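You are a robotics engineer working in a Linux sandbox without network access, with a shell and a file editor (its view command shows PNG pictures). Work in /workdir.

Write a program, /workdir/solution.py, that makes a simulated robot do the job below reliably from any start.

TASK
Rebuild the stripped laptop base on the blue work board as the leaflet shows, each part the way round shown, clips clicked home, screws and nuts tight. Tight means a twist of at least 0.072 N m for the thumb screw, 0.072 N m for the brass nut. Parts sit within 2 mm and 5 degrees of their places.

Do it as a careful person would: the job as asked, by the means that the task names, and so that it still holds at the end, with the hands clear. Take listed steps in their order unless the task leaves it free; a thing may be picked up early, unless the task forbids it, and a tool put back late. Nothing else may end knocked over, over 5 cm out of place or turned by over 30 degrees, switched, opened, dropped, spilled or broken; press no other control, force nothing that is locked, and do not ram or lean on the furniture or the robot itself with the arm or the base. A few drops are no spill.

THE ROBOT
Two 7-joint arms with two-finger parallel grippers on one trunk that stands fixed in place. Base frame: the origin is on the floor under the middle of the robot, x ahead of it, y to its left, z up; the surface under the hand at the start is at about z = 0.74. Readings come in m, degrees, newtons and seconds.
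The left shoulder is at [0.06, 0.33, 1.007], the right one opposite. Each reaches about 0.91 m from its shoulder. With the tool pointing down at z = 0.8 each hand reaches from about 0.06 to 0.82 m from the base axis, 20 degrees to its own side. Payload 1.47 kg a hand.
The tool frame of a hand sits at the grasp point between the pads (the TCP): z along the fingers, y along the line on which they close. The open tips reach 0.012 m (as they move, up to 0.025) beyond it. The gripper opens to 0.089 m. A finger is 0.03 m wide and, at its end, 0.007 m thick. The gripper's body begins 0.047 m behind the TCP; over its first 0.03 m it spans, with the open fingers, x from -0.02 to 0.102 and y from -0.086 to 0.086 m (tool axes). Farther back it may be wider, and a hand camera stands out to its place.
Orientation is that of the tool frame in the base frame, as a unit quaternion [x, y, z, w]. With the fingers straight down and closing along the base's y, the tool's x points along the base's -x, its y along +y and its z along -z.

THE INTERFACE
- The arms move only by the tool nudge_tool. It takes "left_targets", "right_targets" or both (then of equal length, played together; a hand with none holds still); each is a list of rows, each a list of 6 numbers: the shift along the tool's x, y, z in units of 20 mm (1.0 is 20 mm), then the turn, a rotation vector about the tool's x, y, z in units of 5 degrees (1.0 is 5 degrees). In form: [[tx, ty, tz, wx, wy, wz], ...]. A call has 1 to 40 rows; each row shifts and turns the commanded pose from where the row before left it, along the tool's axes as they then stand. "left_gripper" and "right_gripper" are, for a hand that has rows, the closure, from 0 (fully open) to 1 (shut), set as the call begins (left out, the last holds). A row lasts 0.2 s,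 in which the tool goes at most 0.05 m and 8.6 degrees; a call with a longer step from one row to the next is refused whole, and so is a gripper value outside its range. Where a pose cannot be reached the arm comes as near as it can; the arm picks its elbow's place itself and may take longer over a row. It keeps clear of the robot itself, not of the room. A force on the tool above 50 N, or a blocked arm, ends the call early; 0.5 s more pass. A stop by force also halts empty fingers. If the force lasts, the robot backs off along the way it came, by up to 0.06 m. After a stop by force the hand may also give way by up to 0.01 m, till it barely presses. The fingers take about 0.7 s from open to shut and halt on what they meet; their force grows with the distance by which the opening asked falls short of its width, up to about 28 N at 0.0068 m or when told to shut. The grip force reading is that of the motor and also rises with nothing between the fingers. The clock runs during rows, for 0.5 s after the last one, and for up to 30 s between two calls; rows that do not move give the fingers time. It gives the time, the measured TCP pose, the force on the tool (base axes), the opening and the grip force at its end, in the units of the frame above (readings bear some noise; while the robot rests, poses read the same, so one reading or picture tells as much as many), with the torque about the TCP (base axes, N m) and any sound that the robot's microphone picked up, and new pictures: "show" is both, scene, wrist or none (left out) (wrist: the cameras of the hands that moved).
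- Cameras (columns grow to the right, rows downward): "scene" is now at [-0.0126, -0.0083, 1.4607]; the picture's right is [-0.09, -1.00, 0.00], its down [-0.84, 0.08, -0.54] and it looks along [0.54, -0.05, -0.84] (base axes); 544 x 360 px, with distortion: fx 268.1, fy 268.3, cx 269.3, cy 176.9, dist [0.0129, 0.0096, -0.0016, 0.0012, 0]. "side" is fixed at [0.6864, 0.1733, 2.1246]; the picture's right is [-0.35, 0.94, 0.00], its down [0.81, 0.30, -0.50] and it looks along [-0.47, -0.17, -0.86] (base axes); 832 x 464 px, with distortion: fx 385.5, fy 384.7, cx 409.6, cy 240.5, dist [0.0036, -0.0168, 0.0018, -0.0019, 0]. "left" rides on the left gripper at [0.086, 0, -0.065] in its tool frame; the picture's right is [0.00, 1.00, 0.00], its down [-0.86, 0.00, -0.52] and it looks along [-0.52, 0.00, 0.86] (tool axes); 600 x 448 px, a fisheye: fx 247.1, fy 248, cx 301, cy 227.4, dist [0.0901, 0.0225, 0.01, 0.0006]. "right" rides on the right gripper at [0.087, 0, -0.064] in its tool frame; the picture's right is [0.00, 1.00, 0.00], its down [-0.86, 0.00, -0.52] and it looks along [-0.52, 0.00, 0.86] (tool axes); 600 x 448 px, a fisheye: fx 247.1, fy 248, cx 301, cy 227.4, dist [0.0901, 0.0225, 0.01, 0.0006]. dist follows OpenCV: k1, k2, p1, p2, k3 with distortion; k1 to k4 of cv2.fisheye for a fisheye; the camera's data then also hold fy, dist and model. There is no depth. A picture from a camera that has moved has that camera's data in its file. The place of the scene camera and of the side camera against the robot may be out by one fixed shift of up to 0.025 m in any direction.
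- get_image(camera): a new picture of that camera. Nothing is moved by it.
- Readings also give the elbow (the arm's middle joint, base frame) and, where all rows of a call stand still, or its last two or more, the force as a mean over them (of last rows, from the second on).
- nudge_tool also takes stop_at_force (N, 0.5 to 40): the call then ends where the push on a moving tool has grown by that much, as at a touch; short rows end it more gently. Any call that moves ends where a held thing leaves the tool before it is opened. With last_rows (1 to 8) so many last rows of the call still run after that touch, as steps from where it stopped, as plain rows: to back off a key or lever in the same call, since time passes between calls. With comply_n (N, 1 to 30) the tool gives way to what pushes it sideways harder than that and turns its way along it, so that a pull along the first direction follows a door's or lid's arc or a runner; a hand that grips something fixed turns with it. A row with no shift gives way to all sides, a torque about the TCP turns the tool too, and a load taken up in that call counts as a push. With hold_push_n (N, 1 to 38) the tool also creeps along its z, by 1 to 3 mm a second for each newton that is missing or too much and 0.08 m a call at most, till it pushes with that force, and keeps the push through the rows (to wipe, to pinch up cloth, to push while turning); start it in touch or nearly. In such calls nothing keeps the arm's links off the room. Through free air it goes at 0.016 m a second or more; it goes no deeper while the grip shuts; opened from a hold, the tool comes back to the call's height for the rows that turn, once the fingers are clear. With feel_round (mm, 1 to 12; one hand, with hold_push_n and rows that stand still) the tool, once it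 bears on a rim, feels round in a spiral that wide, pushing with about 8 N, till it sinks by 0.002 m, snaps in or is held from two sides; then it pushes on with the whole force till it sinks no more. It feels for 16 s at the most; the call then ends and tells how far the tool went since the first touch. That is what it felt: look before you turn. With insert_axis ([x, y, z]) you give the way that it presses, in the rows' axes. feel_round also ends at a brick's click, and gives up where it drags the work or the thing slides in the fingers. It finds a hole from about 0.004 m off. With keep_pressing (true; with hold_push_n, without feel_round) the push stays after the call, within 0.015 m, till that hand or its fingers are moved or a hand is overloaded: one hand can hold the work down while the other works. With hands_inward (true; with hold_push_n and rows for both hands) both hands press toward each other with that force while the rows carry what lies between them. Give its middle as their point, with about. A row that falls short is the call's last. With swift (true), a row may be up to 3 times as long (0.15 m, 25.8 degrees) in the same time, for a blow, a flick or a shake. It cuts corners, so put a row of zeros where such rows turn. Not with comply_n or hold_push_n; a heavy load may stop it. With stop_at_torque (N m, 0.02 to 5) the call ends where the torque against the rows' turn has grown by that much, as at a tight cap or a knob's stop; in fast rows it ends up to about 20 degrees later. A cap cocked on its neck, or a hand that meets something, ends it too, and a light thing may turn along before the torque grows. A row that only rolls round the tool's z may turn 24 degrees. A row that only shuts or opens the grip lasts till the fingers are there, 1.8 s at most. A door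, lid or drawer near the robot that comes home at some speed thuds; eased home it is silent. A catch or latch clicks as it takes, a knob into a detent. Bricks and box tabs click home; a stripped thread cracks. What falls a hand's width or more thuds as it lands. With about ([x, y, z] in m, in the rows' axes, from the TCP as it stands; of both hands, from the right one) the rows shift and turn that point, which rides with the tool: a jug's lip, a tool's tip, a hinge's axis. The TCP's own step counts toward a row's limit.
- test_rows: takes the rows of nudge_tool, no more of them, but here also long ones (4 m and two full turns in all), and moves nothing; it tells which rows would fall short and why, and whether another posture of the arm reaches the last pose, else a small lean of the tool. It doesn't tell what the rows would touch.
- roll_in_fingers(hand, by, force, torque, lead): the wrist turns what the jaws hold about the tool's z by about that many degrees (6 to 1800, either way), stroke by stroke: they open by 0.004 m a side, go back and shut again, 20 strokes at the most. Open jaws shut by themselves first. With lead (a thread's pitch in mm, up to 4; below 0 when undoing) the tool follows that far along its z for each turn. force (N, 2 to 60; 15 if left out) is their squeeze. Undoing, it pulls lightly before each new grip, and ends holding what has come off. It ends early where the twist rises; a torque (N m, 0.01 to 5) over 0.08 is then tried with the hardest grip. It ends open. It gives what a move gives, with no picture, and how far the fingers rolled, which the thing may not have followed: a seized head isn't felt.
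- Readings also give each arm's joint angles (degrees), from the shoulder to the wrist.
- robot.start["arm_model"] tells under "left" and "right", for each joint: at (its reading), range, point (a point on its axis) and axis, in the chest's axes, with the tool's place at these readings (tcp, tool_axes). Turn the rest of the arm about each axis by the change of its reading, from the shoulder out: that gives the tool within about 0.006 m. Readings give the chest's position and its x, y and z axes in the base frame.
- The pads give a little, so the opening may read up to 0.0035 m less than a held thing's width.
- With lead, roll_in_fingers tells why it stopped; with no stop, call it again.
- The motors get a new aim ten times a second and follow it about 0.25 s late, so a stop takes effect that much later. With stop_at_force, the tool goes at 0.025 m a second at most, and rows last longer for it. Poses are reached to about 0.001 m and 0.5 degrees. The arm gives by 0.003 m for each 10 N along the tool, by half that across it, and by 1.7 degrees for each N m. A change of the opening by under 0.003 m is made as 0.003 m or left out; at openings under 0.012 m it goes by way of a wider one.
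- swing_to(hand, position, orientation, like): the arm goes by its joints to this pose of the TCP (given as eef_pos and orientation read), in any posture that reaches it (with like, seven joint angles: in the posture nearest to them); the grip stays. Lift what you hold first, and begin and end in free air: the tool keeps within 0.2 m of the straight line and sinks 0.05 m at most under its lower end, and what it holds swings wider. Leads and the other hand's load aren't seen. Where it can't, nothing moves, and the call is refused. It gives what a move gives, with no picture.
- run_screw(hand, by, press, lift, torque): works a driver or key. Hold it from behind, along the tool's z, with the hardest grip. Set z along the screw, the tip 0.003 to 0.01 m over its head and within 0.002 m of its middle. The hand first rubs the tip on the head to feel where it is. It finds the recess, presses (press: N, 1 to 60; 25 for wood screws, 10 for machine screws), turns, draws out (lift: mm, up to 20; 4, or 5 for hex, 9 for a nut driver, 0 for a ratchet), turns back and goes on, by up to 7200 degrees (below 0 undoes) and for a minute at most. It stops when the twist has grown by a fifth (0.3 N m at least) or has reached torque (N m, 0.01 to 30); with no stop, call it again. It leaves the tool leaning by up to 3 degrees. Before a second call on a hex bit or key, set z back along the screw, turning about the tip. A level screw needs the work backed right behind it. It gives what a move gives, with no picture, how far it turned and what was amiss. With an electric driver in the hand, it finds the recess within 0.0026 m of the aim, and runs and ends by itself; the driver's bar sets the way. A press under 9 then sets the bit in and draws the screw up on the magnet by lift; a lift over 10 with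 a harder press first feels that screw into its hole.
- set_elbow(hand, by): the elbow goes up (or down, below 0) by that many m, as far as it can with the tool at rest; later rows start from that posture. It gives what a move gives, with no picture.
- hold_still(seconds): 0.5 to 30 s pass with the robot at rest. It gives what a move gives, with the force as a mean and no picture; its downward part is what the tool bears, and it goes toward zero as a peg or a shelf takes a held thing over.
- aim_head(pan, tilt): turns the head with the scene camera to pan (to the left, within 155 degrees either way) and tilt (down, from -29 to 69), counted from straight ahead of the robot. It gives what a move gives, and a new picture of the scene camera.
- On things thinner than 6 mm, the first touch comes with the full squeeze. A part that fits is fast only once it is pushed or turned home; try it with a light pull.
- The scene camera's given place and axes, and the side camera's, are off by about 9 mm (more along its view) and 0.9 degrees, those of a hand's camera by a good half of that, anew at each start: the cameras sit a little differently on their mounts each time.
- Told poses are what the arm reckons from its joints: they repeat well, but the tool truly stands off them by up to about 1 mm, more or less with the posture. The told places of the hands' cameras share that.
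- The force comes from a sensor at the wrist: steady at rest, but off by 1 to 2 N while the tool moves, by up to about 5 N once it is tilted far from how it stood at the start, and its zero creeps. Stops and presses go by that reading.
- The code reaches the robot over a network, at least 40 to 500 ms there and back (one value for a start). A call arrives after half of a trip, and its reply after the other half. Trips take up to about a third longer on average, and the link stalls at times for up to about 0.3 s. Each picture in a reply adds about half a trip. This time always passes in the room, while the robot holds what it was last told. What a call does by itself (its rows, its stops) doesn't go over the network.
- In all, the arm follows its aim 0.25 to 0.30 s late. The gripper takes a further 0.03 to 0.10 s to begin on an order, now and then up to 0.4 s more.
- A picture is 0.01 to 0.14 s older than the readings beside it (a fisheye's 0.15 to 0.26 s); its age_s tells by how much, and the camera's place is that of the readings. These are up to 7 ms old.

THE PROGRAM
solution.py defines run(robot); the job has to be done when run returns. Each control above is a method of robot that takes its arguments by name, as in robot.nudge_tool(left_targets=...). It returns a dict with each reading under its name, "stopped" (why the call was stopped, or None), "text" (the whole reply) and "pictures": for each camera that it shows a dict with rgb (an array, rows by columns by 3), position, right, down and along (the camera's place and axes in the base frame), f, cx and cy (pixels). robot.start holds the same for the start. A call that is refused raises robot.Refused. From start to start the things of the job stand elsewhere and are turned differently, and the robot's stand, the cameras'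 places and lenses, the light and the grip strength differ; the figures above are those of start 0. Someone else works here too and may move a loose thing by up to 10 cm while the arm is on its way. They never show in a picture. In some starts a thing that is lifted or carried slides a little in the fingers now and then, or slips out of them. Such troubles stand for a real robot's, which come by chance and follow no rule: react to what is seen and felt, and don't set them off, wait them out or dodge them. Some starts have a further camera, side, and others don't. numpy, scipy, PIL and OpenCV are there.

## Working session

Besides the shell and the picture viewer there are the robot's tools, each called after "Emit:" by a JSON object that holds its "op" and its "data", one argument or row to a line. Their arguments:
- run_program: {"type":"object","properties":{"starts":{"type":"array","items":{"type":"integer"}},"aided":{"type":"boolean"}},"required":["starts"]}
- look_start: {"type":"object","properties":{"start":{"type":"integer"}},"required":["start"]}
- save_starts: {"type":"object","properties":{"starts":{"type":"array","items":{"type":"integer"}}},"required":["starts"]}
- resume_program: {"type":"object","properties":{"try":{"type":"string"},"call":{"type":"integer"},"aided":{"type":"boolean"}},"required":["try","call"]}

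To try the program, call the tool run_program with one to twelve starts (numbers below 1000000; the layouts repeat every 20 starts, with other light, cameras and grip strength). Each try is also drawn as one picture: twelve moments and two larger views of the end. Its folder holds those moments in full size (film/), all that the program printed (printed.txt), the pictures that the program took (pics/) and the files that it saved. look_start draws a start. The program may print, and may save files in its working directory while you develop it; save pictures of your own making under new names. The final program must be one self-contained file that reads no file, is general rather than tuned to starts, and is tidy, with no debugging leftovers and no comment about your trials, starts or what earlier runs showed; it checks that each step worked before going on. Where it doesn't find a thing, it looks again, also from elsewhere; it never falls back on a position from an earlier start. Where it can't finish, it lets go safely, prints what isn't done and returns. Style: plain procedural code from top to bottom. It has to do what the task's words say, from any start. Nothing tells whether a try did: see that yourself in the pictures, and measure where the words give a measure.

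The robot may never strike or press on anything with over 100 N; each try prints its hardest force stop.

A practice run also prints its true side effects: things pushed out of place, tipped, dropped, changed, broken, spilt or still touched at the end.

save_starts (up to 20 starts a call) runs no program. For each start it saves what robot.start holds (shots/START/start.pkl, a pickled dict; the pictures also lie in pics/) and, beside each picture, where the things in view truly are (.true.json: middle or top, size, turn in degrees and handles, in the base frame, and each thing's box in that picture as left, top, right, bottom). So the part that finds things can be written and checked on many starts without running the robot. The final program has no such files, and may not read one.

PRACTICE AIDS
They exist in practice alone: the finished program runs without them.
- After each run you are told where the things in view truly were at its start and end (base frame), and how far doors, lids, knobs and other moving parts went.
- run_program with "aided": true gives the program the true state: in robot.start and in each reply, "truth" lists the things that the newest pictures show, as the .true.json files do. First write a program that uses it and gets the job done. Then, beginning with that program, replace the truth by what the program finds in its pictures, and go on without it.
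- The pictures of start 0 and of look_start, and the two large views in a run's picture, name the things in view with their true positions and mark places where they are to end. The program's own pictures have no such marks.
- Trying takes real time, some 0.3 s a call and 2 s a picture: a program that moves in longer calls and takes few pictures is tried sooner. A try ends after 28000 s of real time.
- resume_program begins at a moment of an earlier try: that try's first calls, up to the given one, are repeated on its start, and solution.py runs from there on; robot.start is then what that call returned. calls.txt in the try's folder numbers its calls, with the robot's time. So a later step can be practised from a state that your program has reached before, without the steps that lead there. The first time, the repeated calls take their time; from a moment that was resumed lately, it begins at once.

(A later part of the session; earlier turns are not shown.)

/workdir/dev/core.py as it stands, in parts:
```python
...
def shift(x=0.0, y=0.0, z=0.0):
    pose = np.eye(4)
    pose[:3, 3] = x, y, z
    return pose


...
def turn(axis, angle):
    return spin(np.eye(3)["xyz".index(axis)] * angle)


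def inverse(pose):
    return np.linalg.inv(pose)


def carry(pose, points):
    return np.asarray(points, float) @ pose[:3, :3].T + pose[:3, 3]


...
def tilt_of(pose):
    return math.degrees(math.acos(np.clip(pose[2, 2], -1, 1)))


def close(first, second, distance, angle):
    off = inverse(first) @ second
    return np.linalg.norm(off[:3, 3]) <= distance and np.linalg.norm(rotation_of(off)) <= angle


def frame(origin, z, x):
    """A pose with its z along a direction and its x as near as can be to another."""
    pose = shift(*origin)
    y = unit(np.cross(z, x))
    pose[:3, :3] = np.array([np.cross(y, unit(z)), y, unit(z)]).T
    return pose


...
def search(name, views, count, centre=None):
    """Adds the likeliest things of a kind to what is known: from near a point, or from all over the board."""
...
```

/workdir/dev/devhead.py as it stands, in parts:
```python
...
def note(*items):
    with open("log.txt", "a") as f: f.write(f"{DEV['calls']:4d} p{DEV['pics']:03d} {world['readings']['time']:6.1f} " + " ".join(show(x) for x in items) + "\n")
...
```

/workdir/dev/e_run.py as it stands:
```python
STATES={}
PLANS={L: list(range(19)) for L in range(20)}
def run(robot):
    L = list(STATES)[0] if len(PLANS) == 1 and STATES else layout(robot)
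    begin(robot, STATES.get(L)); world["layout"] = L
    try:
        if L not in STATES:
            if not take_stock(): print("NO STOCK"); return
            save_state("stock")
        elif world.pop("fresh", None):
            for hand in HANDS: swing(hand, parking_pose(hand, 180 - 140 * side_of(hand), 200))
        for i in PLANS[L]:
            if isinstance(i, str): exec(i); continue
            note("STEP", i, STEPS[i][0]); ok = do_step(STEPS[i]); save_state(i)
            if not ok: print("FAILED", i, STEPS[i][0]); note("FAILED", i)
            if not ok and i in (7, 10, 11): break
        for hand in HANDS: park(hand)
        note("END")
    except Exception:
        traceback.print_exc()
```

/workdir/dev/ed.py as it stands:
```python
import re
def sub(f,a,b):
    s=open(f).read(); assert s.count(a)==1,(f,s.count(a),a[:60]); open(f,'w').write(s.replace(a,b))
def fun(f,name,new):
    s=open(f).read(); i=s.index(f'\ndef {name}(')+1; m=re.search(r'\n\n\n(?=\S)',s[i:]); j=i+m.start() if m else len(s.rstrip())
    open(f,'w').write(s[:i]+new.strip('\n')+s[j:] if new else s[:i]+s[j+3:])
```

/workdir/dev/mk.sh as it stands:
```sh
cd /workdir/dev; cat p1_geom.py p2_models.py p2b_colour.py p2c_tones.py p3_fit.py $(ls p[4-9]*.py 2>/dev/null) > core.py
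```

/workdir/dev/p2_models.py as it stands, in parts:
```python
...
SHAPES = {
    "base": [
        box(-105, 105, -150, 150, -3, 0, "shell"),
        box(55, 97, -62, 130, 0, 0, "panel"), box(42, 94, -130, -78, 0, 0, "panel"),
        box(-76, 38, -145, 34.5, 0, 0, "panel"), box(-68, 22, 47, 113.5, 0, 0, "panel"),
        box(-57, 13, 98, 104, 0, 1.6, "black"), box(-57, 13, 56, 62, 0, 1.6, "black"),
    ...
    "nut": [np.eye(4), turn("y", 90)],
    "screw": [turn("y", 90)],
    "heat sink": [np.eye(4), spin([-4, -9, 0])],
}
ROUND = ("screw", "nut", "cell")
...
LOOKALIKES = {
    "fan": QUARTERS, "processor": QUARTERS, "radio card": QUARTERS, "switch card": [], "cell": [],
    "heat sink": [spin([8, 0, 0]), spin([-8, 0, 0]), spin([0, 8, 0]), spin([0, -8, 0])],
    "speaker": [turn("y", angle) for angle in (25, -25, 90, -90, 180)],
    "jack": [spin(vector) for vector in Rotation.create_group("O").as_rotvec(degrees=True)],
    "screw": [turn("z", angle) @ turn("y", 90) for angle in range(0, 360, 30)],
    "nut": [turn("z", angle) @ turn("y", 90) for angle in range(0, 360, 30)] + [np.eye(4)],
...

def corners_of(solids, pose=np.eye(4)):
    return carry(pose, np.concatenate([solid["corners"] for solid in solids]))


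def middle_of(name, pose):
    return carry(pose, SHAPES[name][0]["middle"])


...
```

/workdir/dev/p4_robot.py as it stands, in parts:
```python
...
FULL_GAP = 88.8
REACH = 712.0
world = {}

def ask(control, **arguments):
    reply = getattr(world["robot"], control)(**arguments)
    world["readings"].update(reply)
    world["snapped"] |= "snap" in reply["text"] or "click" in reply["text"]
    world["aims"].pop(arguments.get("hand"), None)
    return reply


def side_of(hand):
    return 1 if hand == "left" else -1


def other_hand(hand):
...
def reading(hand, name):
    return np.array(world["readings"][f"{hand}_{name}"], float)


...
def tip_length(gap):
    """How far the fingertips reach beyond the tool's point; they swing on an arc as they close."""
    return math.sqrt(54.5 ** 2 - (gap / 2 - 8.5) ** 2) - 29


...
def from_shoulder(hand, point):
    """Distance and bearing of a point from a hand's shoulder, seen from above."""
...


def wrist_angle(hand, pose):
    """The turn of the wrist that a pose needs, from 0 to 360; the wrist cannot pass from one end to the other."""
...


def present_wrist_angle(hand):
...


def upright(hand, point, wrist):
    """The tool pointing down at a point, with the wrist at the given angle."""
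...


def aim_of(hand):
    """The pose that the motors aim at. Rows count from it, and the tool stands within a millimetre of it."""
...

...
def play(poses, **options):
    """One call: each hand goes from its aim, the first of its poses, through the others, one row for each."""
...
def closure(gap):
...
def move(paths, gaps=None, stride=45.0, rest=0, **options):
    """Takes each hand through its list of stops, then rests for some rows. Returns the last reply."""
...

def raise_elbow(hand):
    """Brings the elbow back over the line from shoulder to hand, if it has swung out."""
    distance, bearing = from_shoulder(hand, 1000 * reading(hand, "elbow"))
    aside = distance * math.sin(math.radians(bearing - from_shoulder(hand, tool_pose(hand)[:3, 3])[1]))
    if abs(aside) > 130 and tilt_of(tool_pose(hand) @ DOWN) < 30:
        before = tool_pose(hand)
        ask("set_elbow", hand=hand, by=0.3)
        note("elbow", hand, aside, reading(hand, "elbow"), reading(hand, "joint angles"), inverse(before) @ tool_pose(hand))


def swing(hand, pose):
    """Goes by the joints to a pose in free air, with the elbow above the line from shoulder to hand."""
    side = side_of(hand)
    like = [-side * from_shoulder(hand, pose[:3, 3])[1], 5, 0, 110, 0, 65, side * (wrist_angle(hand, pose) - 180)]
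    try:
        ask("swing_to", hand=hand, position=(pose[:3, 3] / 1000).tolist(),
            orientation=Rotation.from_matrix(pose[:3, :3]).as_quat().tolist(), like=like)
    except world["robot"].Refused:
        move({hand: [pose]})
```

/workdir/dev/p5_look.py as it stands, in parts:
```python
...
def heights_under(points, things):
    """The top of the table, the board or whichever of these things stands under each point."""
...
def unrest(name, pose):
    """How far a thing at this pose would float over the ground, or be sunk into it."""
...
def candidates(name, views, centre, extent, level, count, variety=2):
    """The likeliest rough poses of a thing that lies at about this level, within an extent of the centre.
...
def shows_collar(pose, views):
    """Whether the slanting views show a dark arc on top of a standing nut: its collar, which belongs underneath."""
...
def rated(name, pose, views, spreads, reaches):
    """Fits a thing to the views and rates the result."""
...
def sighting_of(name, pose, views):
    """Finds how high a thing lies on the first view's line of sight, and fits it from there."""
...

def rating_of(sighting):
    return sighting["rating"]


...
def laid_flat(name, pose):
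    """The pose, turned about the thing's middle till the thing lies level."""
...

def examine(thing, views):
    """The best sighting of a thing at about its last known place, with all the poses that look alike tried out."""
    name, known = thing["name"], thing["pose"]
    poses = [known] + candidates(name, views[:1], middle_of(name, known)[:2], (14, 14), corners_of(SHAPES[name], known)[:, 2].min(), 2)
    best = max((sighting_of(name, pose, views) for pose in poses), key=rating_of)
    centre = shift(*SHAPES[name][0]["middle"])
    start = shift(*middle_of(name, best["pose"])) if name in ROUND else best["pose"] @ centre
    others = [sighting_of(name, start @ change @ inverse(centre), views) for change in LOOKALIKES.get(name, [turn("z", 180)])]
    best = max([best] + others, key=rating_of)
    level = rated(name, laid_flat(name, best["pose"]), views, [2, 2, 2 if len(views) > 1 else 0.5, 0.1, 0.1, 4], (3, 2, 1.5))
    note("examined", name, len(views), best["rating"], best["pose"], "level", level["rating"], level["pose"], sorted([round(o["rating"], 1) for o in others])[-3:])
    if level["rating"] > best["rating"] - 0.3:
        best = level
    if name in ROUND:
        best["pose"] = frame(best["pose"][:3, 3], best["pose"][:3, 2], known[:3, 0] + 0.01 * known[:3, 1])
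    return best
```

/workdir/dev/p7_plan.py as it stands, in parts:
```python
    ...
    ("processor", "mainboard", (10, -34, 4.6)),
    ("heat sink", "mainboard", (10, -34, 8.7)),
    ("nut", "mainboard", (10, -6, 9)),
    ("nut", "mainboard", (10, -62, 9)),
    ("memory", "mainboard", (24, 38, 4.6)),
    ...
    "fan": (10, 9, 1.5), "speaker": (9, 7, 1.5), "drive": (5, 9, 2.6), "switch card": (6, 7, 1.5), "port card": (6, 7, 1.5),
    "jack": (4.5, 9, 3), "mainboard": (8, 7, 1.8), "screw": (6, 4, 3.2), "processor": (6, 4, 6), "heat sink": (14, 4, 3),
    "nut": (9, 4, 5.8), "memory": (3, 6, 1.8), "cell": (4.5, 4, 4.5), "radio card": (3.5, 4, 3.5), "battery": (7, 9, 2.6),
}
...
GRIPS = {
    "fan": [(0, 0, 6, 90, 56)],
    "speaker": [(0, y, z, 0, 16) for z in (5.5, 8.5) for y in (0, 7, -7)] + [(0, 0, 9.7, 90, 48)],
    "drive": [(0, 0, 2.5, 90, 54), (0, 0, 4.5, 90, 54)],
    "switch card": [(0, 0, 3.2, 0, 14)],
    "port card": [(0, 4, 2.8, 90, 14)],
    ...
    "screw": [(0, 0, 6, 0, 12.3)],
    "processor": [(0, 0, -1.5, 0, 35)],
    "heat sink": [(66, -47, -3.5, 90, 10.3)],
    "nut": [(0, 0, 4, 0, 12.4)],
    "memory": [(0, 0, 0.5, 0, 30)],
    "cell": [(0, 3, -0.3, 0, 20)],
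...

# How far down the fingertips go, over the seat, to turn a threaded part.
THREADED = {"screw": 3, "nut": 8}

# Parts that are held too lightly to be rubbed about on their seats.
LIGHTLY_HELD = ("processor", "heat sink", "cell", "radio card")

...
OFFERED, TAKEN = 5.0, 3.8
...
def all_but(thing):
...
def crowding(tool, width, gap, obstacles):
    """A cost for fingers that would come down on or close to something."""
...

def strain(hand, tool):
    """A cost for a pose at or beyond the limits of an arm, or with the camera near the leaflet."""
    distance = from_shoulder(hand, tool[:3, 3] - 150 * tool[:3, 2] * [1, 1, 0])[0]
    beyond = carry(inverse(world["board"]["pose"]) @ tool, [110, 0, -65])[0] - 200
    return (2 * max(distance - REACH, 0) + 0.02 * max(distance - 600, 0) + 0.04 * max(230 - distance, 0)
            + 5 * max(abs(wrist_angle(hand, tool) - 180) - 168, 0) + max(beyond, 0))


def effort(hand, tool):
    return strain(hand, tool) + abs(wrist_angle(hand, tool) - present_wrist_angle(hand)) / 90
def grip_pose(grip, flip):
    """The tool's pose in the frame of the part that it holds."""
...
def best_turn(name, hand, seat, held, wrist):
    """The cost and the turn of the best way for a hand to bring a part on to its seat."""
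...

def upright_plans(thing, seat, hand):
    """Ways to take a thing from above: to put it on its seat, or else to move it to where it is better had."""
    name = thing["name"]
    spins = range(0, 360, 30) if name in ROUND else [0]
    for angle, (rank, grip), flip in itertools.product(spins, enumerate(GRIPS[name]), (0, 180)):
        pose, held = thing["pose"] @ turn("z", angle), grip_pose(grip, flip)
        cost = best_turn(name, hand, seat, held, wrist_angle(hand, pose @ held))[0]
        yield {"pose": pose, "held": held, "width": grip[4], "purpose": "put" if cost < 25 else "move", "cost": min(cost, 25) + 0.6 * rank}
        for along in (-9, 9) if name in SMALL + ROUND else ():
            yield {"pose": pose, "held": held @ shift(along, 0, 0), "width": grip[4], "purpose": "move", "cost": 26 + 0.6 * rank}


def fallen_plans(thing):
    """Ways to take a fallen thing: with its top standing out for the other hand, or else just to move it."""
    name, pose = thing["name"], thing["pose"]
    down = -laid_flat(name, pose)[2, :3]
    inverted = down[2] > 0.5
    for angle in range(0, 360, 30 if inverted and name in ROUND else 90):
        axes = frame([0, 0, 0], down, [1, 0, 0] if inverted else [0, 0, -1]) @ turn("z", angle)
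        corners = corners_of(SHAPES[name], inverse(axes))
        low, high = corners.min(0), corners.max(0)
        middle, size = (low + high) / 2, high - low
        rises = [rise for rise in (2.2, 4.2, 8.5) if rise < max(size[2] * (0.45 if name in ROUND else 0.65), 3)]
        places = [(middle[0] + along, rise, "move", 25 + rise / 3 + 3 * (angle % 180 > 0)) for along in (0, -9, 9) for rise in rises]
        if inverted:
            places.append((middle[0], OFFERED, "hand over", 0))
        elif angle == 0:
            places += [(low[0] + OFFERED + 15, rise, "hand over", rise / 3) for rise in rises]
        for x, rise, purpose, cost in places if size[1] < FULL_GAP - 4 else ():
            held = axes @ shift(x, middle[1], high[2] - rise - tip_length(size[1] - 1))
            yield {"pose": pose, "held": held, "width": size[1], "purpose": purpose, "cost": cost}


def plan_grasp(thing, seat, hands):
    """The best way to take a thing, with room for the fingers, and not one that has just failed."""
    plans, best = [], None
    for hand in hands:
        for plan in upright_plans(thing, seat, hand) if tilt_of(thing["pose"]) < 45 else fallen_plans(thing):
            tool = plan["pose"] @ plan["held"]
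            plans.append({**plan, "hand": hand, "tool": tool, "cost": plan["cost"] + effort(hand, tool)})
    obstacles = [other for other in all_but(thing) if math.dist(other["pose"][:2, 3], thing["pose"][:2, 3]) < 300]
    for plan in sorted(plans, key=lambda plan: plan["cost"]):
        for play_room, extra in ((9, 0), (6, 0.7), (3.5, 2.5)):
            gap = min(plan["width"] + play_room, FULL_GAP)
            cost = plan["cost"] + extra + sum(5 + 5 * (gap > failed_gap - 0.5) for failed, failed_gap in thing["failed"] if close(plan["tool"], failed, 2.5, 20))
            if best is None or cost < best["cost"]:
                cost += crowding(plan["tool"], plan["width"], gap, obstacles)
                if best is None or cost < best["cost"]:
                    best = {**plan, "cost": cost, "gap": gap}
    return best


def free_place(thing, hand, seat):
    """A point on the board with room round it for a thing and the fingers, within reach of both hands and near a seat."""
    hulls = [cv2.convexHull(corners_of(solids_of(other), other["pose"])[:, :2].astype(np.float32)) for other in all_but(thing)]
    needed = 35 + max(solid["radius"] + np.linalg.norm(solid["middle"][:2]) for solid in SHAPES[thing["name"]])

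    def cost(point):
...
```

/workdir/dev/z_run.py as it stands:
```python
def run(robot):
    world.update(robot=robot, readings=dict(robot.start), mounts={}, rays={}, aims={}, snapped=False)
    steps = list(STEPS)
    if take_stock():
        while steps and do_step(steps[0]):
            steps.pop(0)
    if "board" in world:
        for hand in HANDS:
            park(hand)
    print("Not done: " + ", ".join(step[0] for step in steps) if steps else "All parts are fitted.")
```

```bash
cd /workdir/dev; python - <<'E'
import re,glob,numpy as np
for r in ('012_start12','012_start4'):
    t=open(f'/workdir/runs/{r}/replies.txt').read().split('\n#')
    for h in ('left','right'):
        J=[np.array(eval(m[1])) for x in t if (m:=re.search(h+r'_joint angles: (\[.*\])',x))]
        J=np.array(J); print(r,h,len(J),'j1',np.percentile(J[:,0],[1,10,50,90,99]).round(),'j3',np.percentile(J[:,2],[1,10,50,90,99]).round(),'j5',np.percentile(J[:,4],[1,10,50,90,99]).round())
t=open('/workdir/runs/012_start4/replies.txt').read().split('\n#')
for x in t[254:286]:
    print(x.split('\n')[0][:70],re.search(r'right_joint angles: (\[.*\])',x)[1] if 'right_joint' in x else '')
E
```

```text
012_start12 left 752 j1 [-44. -19.  32.  69.  85.] j3 [-117.  -63.  -37.   -3.   32.] j5 [-62. -22.  -2.  24.  64.]
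012_start12 right 752 j1 [-28.  -8.  40. 151. 170.] j3 [-142. -142.  -51.   -2.   22.] j5 [-49. -37.  -4.  18.  45.]
012_start4 left 252 j1 [-10.  11.  82. 128. 142.] j3 [-157. -157.  -61.  -10.    3.] j5 [-43. -21.   5.  33. 100.]
012_start4 right 252 j1 [-30. -17.  26. 164. 175.] j3 [-144. -121.  -41.    9.   24.] j5 [-79. -37.  -6.  10.  74.]
255 get_image {'camera': 'right'} 
256 nudge_tool {'right_gripper': 0.4890906683329047, 'right_targets':  [109.2, -42.8, -86.5, 145.7, 0.2, 20.9, -72.7]
257 get_image {'camera': 'right'} 
258 nudge_tool {'right_gripper': 0.7706221998644363, 'right_targets':  [110.9, -42.7, -87.8, 145.7, 0.3, 19.7, -72.8]
259 nudge_tool {'stop_at_force': 4, 'right_targets': 4} [115.3, -42.1, -90.9, 145.2, 0.5, 17.4, -72.7]
260 nudge_tool {'right_gripper': 0.9508023800446165, 'right_targets':  [115.4, -42.1, -90.9, 145.2, 0.5, 17.4, -72.7]
261 get_image {'camera': 'right'} 
262 nudge_tool {'left_gripper': 0.7480996773419137, 'left_targets': 1} [115.4, -42.1, -90.9, 145.2, 0.5, 17.4, -72.7]
263 nudge_tool {'left_targets': 4} [115.4, -42.1, -90.9, 145.2, 0.5, 17.4, -72.7]
264 nudge_tool {'left_targets': 12} [115.4, -42.1, -90.9, 145.2, 0.5, 17.4, -72.7]
265 set_elbow {'hand': 'left', 'by': 0.3} [115.4, -42.1, -90.9, 145.2, 0.5, 17.4, -72.7]
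266 nudge_tool {'right_targets': 2} [111.8, -42.2, -88.2, 145.4, 0.2, 19.5, -72.5]
267 nudge_tool {'right_targets': 18} [175.4, -79.4, -89.2, 94.8, -79.6, 89.8, -118.8]
268 set_elbow {'hand': 'right', 'by': 0.3} [175.4, -76.3, -91.9, 94.9, -76.7, 87.0, -119.3]
269 get_image {'camera': 'right'} 
270 nudge_tool {'right_targets': 5} [169.4, -76.3, -92.6, 108.6, -78.0, 83.2, -112.2]
271 get_image {'camera': 'right'} 
272 nudge_tool {'stop_at_force': 4, 'right_targets': 12} [169.4, -76.8, -93.6, 108.7, -78.8, 82.4, -112.7]
273 nudge_tool {'hold_push_n': 5, 'feel_round': 2.5, 'right_targets':  [168.7, -76.7, -93.9, 109.5, -79.0, 81.3, -112.8]
274 nudge_tool {'hold_push_n': 1, 'right_targets': 3} [168.7, -76.6, -93.9, 109.4, -79.0, 81.3, -112.8]
275 nudge_tool {'stop_at_torque': 0.15, 'right_targets': 20} [174.0, -52.9, -111.0, 111.5, -58.8, 59.9, 165.1]
276 nudge_tool {'right_targets': 5} [174.0, -52.9, -110.9, 111.3, -58.5, 60.1, 164.9]
277 nudge_tool {'right_targets': 1} [174.1, -52.9, -111.0, 111.2, -58.6, 60.2, 164.9]
278 nudge_tool {'right_gripper': 0.8100366142788507, 'right_targets':  [174.0, -52.9, -111.0, 111.2, -58.5, 60.1, 165.3]
279 nudge_tool {'right_targets': 6} [172.5, -51.0, -108.3, 111.0, -56.0, 62.2, 164.1]
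280 get_image {'camera': 'right'} 
281 nudge_tool {'right_gripper': 0.0, 'right_targets': 4} [175.3, -76.1, -92.5, 103.4, -77.4, 84.1, 173.3]
282 nudge_tool {'right_targets': 2} [175.3, -70.2, -86.9, 100.4, -70.4, 89.0, 171.6]
283 swing_to {'hand': 'right', 'position': [0.3675, 0.1253, 0.8852], ' [58.2, 19.7, -2.4, 105.4, 0.6, 54.9, 131.1]
284 nudge_tool {'right_gripper': 0.0, 'right_targets': 4} [59.7, 30.3, -1.3, 102.5, 1.3, 47.1, 133.2]
285 get_image {'camera': 'right'} 
286 nudge_tool {'right_gripper': 0.7747747747747747, 'right_targets':  [42.5, 23.7, 11.1, 114.7, -6.4, 42.2, 57.1]
```

```bash
cd /workdir/dev; python - <<'E'
from ed import *
# ---- robot
fun('p4_robot.py','ask','''
def ask(control, **arguments):
    """Makes a call and keeps its readings. A call that is refused counts as stopped."""
    try:
        reply = getattr(world["robot"], control)(**arguments)
    except world["robot"].Refused as refusal:
        reply = {**world["robot"].hold_still(seconds=0.5), "stopped": "refused", "text": f"stopped: {refusal}"}
    world["readings"].update(reply)
    world["snapped"] |= bool(re.search("heard:.*(snap|click)", reply["text"]))
    world["aims"].pop(arguments.get("hand"), None)
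    return reply
''')
fun('p4_robot.py','raise_elbow','''
def roll(hand, point, wrist, gap, **options):
    """Sets the fingers, then turns the upright tool at a point till the wrist stands at an angle."""
    first = present_wrist_angle(hand)
    poses = [upright(hand, point, angle) for angle in np.linspace(first, wrist, 2 + int(abs(wrist - first) / 23))]
    return play({hand: [aim_of(hand)] * 2 + poses}, **{f"{hand}_gripper": closure(gap)}, **options)


def wound_up(hand):
    """Whether the shoulder's joints have turned far against each other, which brings them near their ends."""
    joints = reading(hand, "joint angles")
    return max(abs(joints[0] - 10), abs(joints[2])) > 100
''')
fun('p4_robot.py','swing','''
def swing(hand, pose):
    """Goes by the joints to a pose in free air, with the elbow above the line from shoulder to hand."""
    side = side_of(hand)
    like = [-side * from_shoulder(hand, pose[:3, 3])[1], 5, 0, 110, 0, 65, side * (wrist_angle(hand, pose) - 180)]
    orientation = Rotation.from_matrix(pose[:3, :3]).as_quat().tolist()
    if ask("swing_to", hand=hand, position=(pose[:3, 3] / 1000).tolist(), orientation=orientation, like=like)["stopped"] == "refused":
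        move({hand: [pose]})
''')
# ---- shapes
sub('p2_models.py','"screw": [turn("y", 90)],\n    "heat','"screw": [turn("y", 90), turn("x", 180)],\n    "heat')
sub('p2_models.py','''"screw": [turn("z", angle) @ turn("y", 90) for angle in range(0, 360, 30)],''','''"screw": [turn("z", angle) @ turn("y", 90) for angle in range(0, 360, 30)] + [turn("x", 180)],''')
# ---- looking
fun('p5_look.py','examine','''
def examine(thing, views):
    """The best sighting of a thing at about its last known place, with all the poses that look alike tried out.

    The first view is from above; it alone tells which way a screw points."""
    name, known = thing["name"], thing["pose"]
    judges = views[:1] if name == "screw" else views
    poses = [known] + candidates(name, views[:1], middle_of(name, known)[:2], (14, 14), corners_of(SHAPES[name], known)[:, 2].min(), 2)
    best = max((sighting_of(name, pose, judges) for pose in poses), key=rating_of)
    centre = shift(*SHAPES[name][0]["middle"])
    start = shift(*middle_of(name, best["pose"])) if name in ROUND else best["pose"] @ centre
    others = [sighting_of(name, start @ change @ inverse(centre), judges) for change in LOOKALIKES.get(name, [turn("z", 180)])]
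    best = max([best] + others, key=rating_of)
    if len(judges) < len(views):
        best = sighting_of(name, best["pose"], views)
    level = rated(name, laid_flat(name, best["pose"]), views, [2, 2, 2 if len(views) > 1 else 0.5, 0.1, 0.1, 4], (3, 2, 1.5))
    note("examined", name, len(views), best["rating"], best["agreement"], best["pose"], "level", level["rating"], level["pose"], sorted([round(o["rating"], 1) for o in others])[-3:])
    if level["rating"] > best["rating"] - (1.5 if name == "cell" and unrest(name, level["pose"]) < 1 else 0.3):
        best = level
    if name == "nut" and abs(best["pose"][2, 2]) > 0.7:
        standing = best["pose"] @ UPENDED if best["pose"][2, 2] < 0 else best["pose"]
        best["pose"] = standing @ UPENDED if thing.get("upended") or shows_collar(standing, views) else standing
    if name in ROUND:
        best["pose"] = frame(best["pose"][:3, 3], best["pose"][:3, 2], known[:3, 0] + 0.01 * known[:3, 1])
    return best
''')
sub('p2_models.py','''

def corners_of(''','''
# What turns a nut upside down in its place.
UPENDED = shift(0, 0, 10) @ turn("x", 180)


def corners_of(''')
sub('p5_look.py','''def rating_of(sighting):''','''def rating_of(sighting):''')
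# ---- plans
sub('p7_plan.py','("heat sink", "mainboard", (10, -34, 8.7))','("heat sink", "mainboard", (10, -34, 9))')
sub('p7_plan.py','(10, -6, 9))','(10, -6, 10.6))'); sub('p7_plan.py','(10, -62, 9))','(10, -62, 10.6))')
sub('p7_plan.py','"processor": (6, 4, 6), "heat sink": (14, 4, 3),','"processor": (6, 4, 7), "heat sink": (14, 5, 2.6),')
sub('p7_plan.py','"nut": (9, 4, 5.8)','"nut": (7.5, 4, 4.2)')
sub('p7_plan.py','"cell": (4.5, 4, 4.5)','"cell": (4.5, 4, 5)')
sub('p7_plan.py','"processor": [(0, 0, -1.5, 0, 35)]','"processor": [(0, 0, -1, 0, 35)]')
sub('p7_plan.py','"heat sink": [(66, -47, -3.5, 90, 10.3)]','"heat sink": [(1.5, 0, 2.6, 90, 5.8), (66, -47, -3.5, 90, 10.3)]')
sub('p7_plan.py','"memory": [(0, 0, 0.5, 0, 30)]','"memory": [(0, y, 0.3, 0, 30) for y in (0, 8, -8)]')
sub('p7_plan.py','''# How far down the fingertips go, over the seat, to turn a threaded part.
THREADED = {"screw": 3, "nut": 8}
''','''THREADED = ("screw", "nut")
''')
sub('p7_plan.py','LIGHTLY_HELD = ("processor", "heat sink", "cell", "radio card")','LIGHTLY_HELD = ("processor", "cell", "radio card")')
fun('p7_plan.py','strain','''
def strain(hand, tool):
    """A cost for a pose at or beyond the limits of an arm, or with the camera near the leaflet."""
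    distance = from_shoulder(hand, tool[:3, 3] - 150 * tool[:3, 2] * [1, 1, 0])[0]
    beyond = carry(inverse(world["board"]["pose"]) @ tool, [110, 0, -65])[0] - 200
    twist = abs(wrist_angle(hand, tool) - 180)
    return (2 * max(distance - REACH, 0) + 0.02 * max(distance - 600, 0) + 0.04 * max(230 - distance, 0)
            + 5 * max(twist - 168, 0) + 0.06 * max(twist - 140, 0) + max(beyond, 0))
''')
fun('p7_plan.py','upright_plans','''
def upright_plans(thing, seat, hand):
    """Ways to take a thing from above: to put it on its seat, or else to move it to where it is better had."""
    name = thing["name"]
    spins = range(0, 360, 30) if name in ROUND else [0]
    for angle, (rank, grip), flip in itertools.product(spins, enumerate(GRIPS[name]), (0, 180)):
        pose, held = thing["pose"] @ turn("z", angle), grip_pose(grip, flip)
        cost = best_turn(name, hand, seat, held, wrist_angle(hand, pose @ held))[0]
        yield {"pose": pose, "held": held, "width": grip[4], "purpose": "put" if cost < 25 else "move", "cost": min(cost, 25) + 0.6 * rank}
''')
fun('p7_plan.py','fallen_plans','''
def sidelong_plans(thing):
    """Ways to take a thing by two opposite sides as it lies: just to move it or, if fallen, with its top free for the other hand."""
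    name, pose = thing["name"], thing["pose"]
    down = -laid_flat(name, pose)[2, :3]
    on_end = abs(down[2]) > 0.5
    for angle in range(0, 360, 30 if on_end and name in ROUND else 90):
        axes = frame([0, 0, 0], down, [1, 0, 0] if on_end else [0, 0, -1]) @ turn("z", angle)
        corners = corners_of(SHAPES[name], inverse(axes))
        bottom, height = corners[:, 2].max(), np.ptp(corners[:, 2])
        for rise in (-1, 0.3, 2.2, OFFERED - 0.8, 8.5):
            held_corners = corners[corners[:, 2] < bottom - rise - 1.1]
            if rise > height * (0.45 if name in ROUND else 0.65) or len(held_corners) == 0:
                continue
            low, high = held_corners[:, 1].min(), held_corners[:, 1].max()
            face = held_corners[np.abs(held_corners[:, 1] - (low + high) / 2) > (high - low) / 2 - 0.5, 0]
            places = [((face.min() + face.max()) / 2 + along, "move", 27 + 0.15 * abs(along))
                      for along in (0, 6, -6, 10, -10, 12, -12, 15, -15) if abs(along) < 11.5 + np.ptp(face) / 2]
            if down[2] > 0.5 and rise == OFFERED - 0.8:
                places.append((places[0][0], "hand over", 0))
            elif not on_end and angle == 0:
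                places.append((corners[:, 0].min() + OFFERED + 15, "hand over", 0))
            for x, purpose, cost in places if high - low < FULL_GAP - 4 else ():
                held = axes @ shift(x, (low + high) / 2, bottom - rise - tip_length(high - low - 1))
                yield {"pose": pose, "held": held, "width": high - low, "purpose": purpose, "cost": cost + abs(rise - min(2.2, height - 4)) / 3}
''')
fun('p7_plan.py','plan_grasp','''
def plan_grasp(thing, seat, hands):
    """The best way to take a thing, with room for the fingers, and not one that has just failed."""
    sidelong = [] if thing["name"] in ("heat sink", "mainboard") else list(sidelong_plans(thing))
    ground = heights_under(middle_of(thing["name"], thing["pose"])[None], [])[0]
    plans, best = [], None
    for hand in hands:
        for plan in sidelong + (list(upright_plans(thing, seat, hand)) if tilt_of(thing["pose"]) < 45 else []):
            tool = plan["pose"] @ plan["held"]
            sunk = np.clip(ground - carry(tool, [0, 0, tip_length(plan["width"])])[2], 0, 2)
            tool = shift(0, 0, max(sunk - 0.3, 0)) @ tool
            plans.append({**plan, "hand": hand, "tool": tool, "held": inverse(plan["pose"]) @ tool, "grounded": sunk > 0,
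                          "cost": plan["cost"] + effort(hand, tool)})
    obstacles = [other for other in all_but(thing) if math.dist(other["pose"][:2, 3], thing["pose"][:2, 3]) < 300]
    for plan in sorted(plans, key=lambda plan: plan["cost"])[:400]:
        for play_room, extra in ((9, 0), (6, 0.7), (3.5, 2.5)):
            gap = min(plan["width"] + play_room, FULL_GAP)
            cost = plan["cost"] + extra + sum(5 + 5 * (gap > failed_gap - 0.5) for failed, failed_gap in thing["failed"] if close(plan["tool"], failed, 2.5, 20))
            if best is None or cost < best["cost"]:
                cost += crowding(shift(0, 0, 0.8 * plan["grounded"]) @ plan["tool"], plan["width"], gap, obstacles)
                if best is None or cost < best["cost"]:
                    best = {**plan, "cost": cost, "gap": gap}
    return best
''')
E
grep -h "heard" ../runs/012_start*/log.txt | awk '{$1=$2=$3="";print}' | sort | uniq -c | sort -rn | cut -c1-140 | head
```

```text
     22    !! nudge_tool heard: snap
      1    !! nudge_tool the left tool went since the first touch: [-0.0007, -0.0013, -0.0049] | heard: snap | stopped in row 3 (left hand):
      1    !! nudge_tool the left tool went since the first touch: [-0.0001, 0.0001, -0.004] | heard: snap | stopped in row 3 (left hand): i
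      1    !! nudge_tool heard: thud | stopped in row 5 (left hand): the held thing left the tool; the commanded pose is now the measured on
      1    !! nudge_tool heard: thud | stopped in row 1 (right hand): the held thing left the tool; the commanded pose is now the measured o
```

```bash
cd /workdir/dev; ls -la; wc -l p*.py z_run.py e_run.py devhead.py; nproc; free -g
```

```text
total 108440
drwxr-xr-x 3 agent agent     4096 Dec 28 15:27 .
drwxr-xr-x 7 agent agent     4096 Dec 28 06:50 ..
-rw-r--r-- 1 agent agent     4991 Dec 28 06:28 ba.py
-rw-r--r-- 1 agent agent    16101 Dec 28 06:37 ba_left.pkl
-rw-r--r-- 1 agent agent     8445 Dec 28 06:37 ba_right.pkl
-rw-r--r-- 1 agent agent     2895 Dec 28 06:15 base.py
-rw-r--r-- 1 agent agent      182 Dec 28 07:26 build.sh
-rw-r--r-- 1 agent agent 60536164 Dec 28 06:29 cal_005_start0.pkl
-rw-r--r-- 1 agent agent 47621812 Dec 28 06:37 cal_006_start0.pkl
-rw-r--r-- 1 agent agent   904302 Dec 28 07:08 col0.pkl
-rw-r--r-- 1 agent agent  1449845 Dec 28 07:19 col1.pkl
-rw-r--r-- 1 agent agent     3184 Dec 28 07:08 colstat.py
-rw-r--r-- 1 agent agent    92782 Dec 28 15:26 core.py
-rw-r--r-- 1 agent agent     1809 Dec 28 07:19 cs2.py
-rw-r--r-- 1 agent agent     3811 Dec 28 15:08 data.py
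-rw-r--r-- 1 agent agent     4037 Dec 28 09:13 devhead.py
-rw-r--r-- 1 agent agent      406 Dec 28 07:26 e1.py
-rw-r--r-- 1 agent agent     1838 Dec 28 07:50 e2.py
-rw-r--r-- 1 agent agent      854 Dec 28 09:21 e_run.py
-rw-r--r-- 1 agent agent      353 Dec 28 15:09 ed.py
-rw-r--r-- 1 agent agent     4069 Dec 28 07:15 found008_0.pkl
-rw-r--r-- 1 agent agent     4069 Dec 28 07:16 found008_2.pkl
-rw-r--r-- 1 agent agent     4069 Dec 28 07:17 found008_3.pkl
-rw-r--r-- 1 agent agent     4069 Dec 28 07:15 found008_4.pkl
-rw-r--r-- 1 agent agent     4069 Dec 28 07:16 found008_5.pkl
-rw-r--r-- 1 agent agent     4069 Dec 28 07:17 found008_9.pkl
-rw-r--r-- 1 agent agent     1762 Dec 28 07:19 gt.py
-rw-r--r-- 1 agent agent     3726 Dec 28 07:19 gt008_0.pkl
-rw-r--r-- 1 agent agent     3726 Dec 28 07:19 gt008_2.pkl
-rw-r--r-- 1 agent agent     3726 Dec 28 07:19 gt008_3.pkl
-rw-r--r-- 1 agent agent     3726 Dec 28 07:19 gt008_4.pkl
-rw-r--r-- 1 agent agent     3726 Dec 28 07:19 gt008_5.pkl
-rw-r--r-- 1 agent agent     3726 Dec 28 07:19 gt008_9.pkl
-rw-r--r-- 1 agent agent      694 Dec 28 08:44 jt.py
-rw-r--r-- 1 agent agent      450 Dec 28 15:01 lg.sh
-rw-r--r-- 1 agent agent     1053 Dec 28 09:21 lint.py
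-rw-r--r-- 1 agent agent     4047 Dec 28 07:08 mfit.py
-rw-r--r-- 1 agent agent      121 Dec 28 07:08 mk.sh
-rw-r--r-- 1 agent agent     1460 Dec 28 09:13 mkrun.py
-rw-r--r-- 1 agent agent     1404 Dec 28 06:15 mot.py
-rw-r--r-- 1 agent agent     4069 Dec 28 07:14 mounts008.pkl
drwxr-xr-x 2 agent agent     4096 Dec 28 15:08 old
-rw-r--r-- 1 agent agent     2898 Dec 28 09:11 p1_geom.py
-rw-r--r-- 1 agent agent    11397 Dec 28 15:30 p2_models.py
-rw-r--r-- 1 agent agent     1633 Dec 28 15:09 p2b_colour.py
-rw-r--r-- 1 agent agent     1494 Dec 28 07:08 p2c_tones.py
-rw-r--r-- 1 agent agent     8689 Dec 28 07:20 p3_fit.py
-rw-r--r-- 1 agent agent     8394 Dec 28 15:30 p4_robot.py
-rw-r--r-- 1 agent agent    19543 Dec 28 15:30 p5_look.py
-rw-r--r-- 1 agent agent     1768 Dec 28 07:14 p6_calib.py
-rw-r--r-- 1 agent agent    10984 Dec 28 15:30 p7_plan.py
-rw-r--r-- 1 agent agent    10030 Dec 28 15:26 p8_about.py
-rw-r--r-- 1 agent agent    17719 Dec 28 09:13 p9_handle.py
-rw-r--r-- 1 agent agent      973 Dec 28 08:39 rep.py
-rw-r--r-- 1 agent agent    18780 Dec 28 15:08 sd.pkl
-rw-r--r-- 1 agent agent     1437 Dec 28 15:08 sd.py
-rw-r--r-- 1 agent agent    50526 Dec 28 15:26 sl.pkl
-rw-r--r-- 1 agent agent      345 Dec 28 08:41 t.py
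-rw-r--r-- 1 agent agent     2238 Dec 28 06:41 t1.py
-rw-r--r-- 1 agent agent     2040 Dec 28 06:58 t2.py
-rw-r--r-- 1 agent agent      973 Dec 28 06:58 t2h.py
-rw-r--r-- 1 agent agent      628 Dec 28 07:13 tc.py
-rw-r--r-- 1 agent agent      790 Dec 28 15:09 td.py
-rw-r--r-- 1 agent agent     1791 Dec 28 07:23 tf.py
-rw-r--r-- 1 agent agent     1869 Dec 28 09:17 ts.py
-rw-r--r-- 1 agent agent     1225 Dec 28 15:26 tsl.py
-rw-r--r-- 1 agent agent     1509 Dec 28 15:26 tsl2.py
-rw-r--r-- 1 agent agent     1151 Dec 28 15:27 tsl3.py
-rw-r--r-- 1 agent agent     3695 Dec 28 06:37 view.py
-rw-r--r-- 1 agent agent      407 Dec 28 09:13 z_run.py
   95 p1_geom.py
  208 p2_models.py
   33 p2b_colour.py
   31 p2c_tones.py
  152 p3_fit.py
  197 p4_robot.py
  351 p5_look.py
   33 p6_calib.py
  209 p7_plan.py
  212 p8_about.py
  364 p9_handle.py
   10 z_run.py
   20 e_run.py
   50 devhead.py
 1965 total
2
               total        used        free      shared  buff/cache   available
Mem:               3           0           3           0           0           3
Swap:              0           0           0
```

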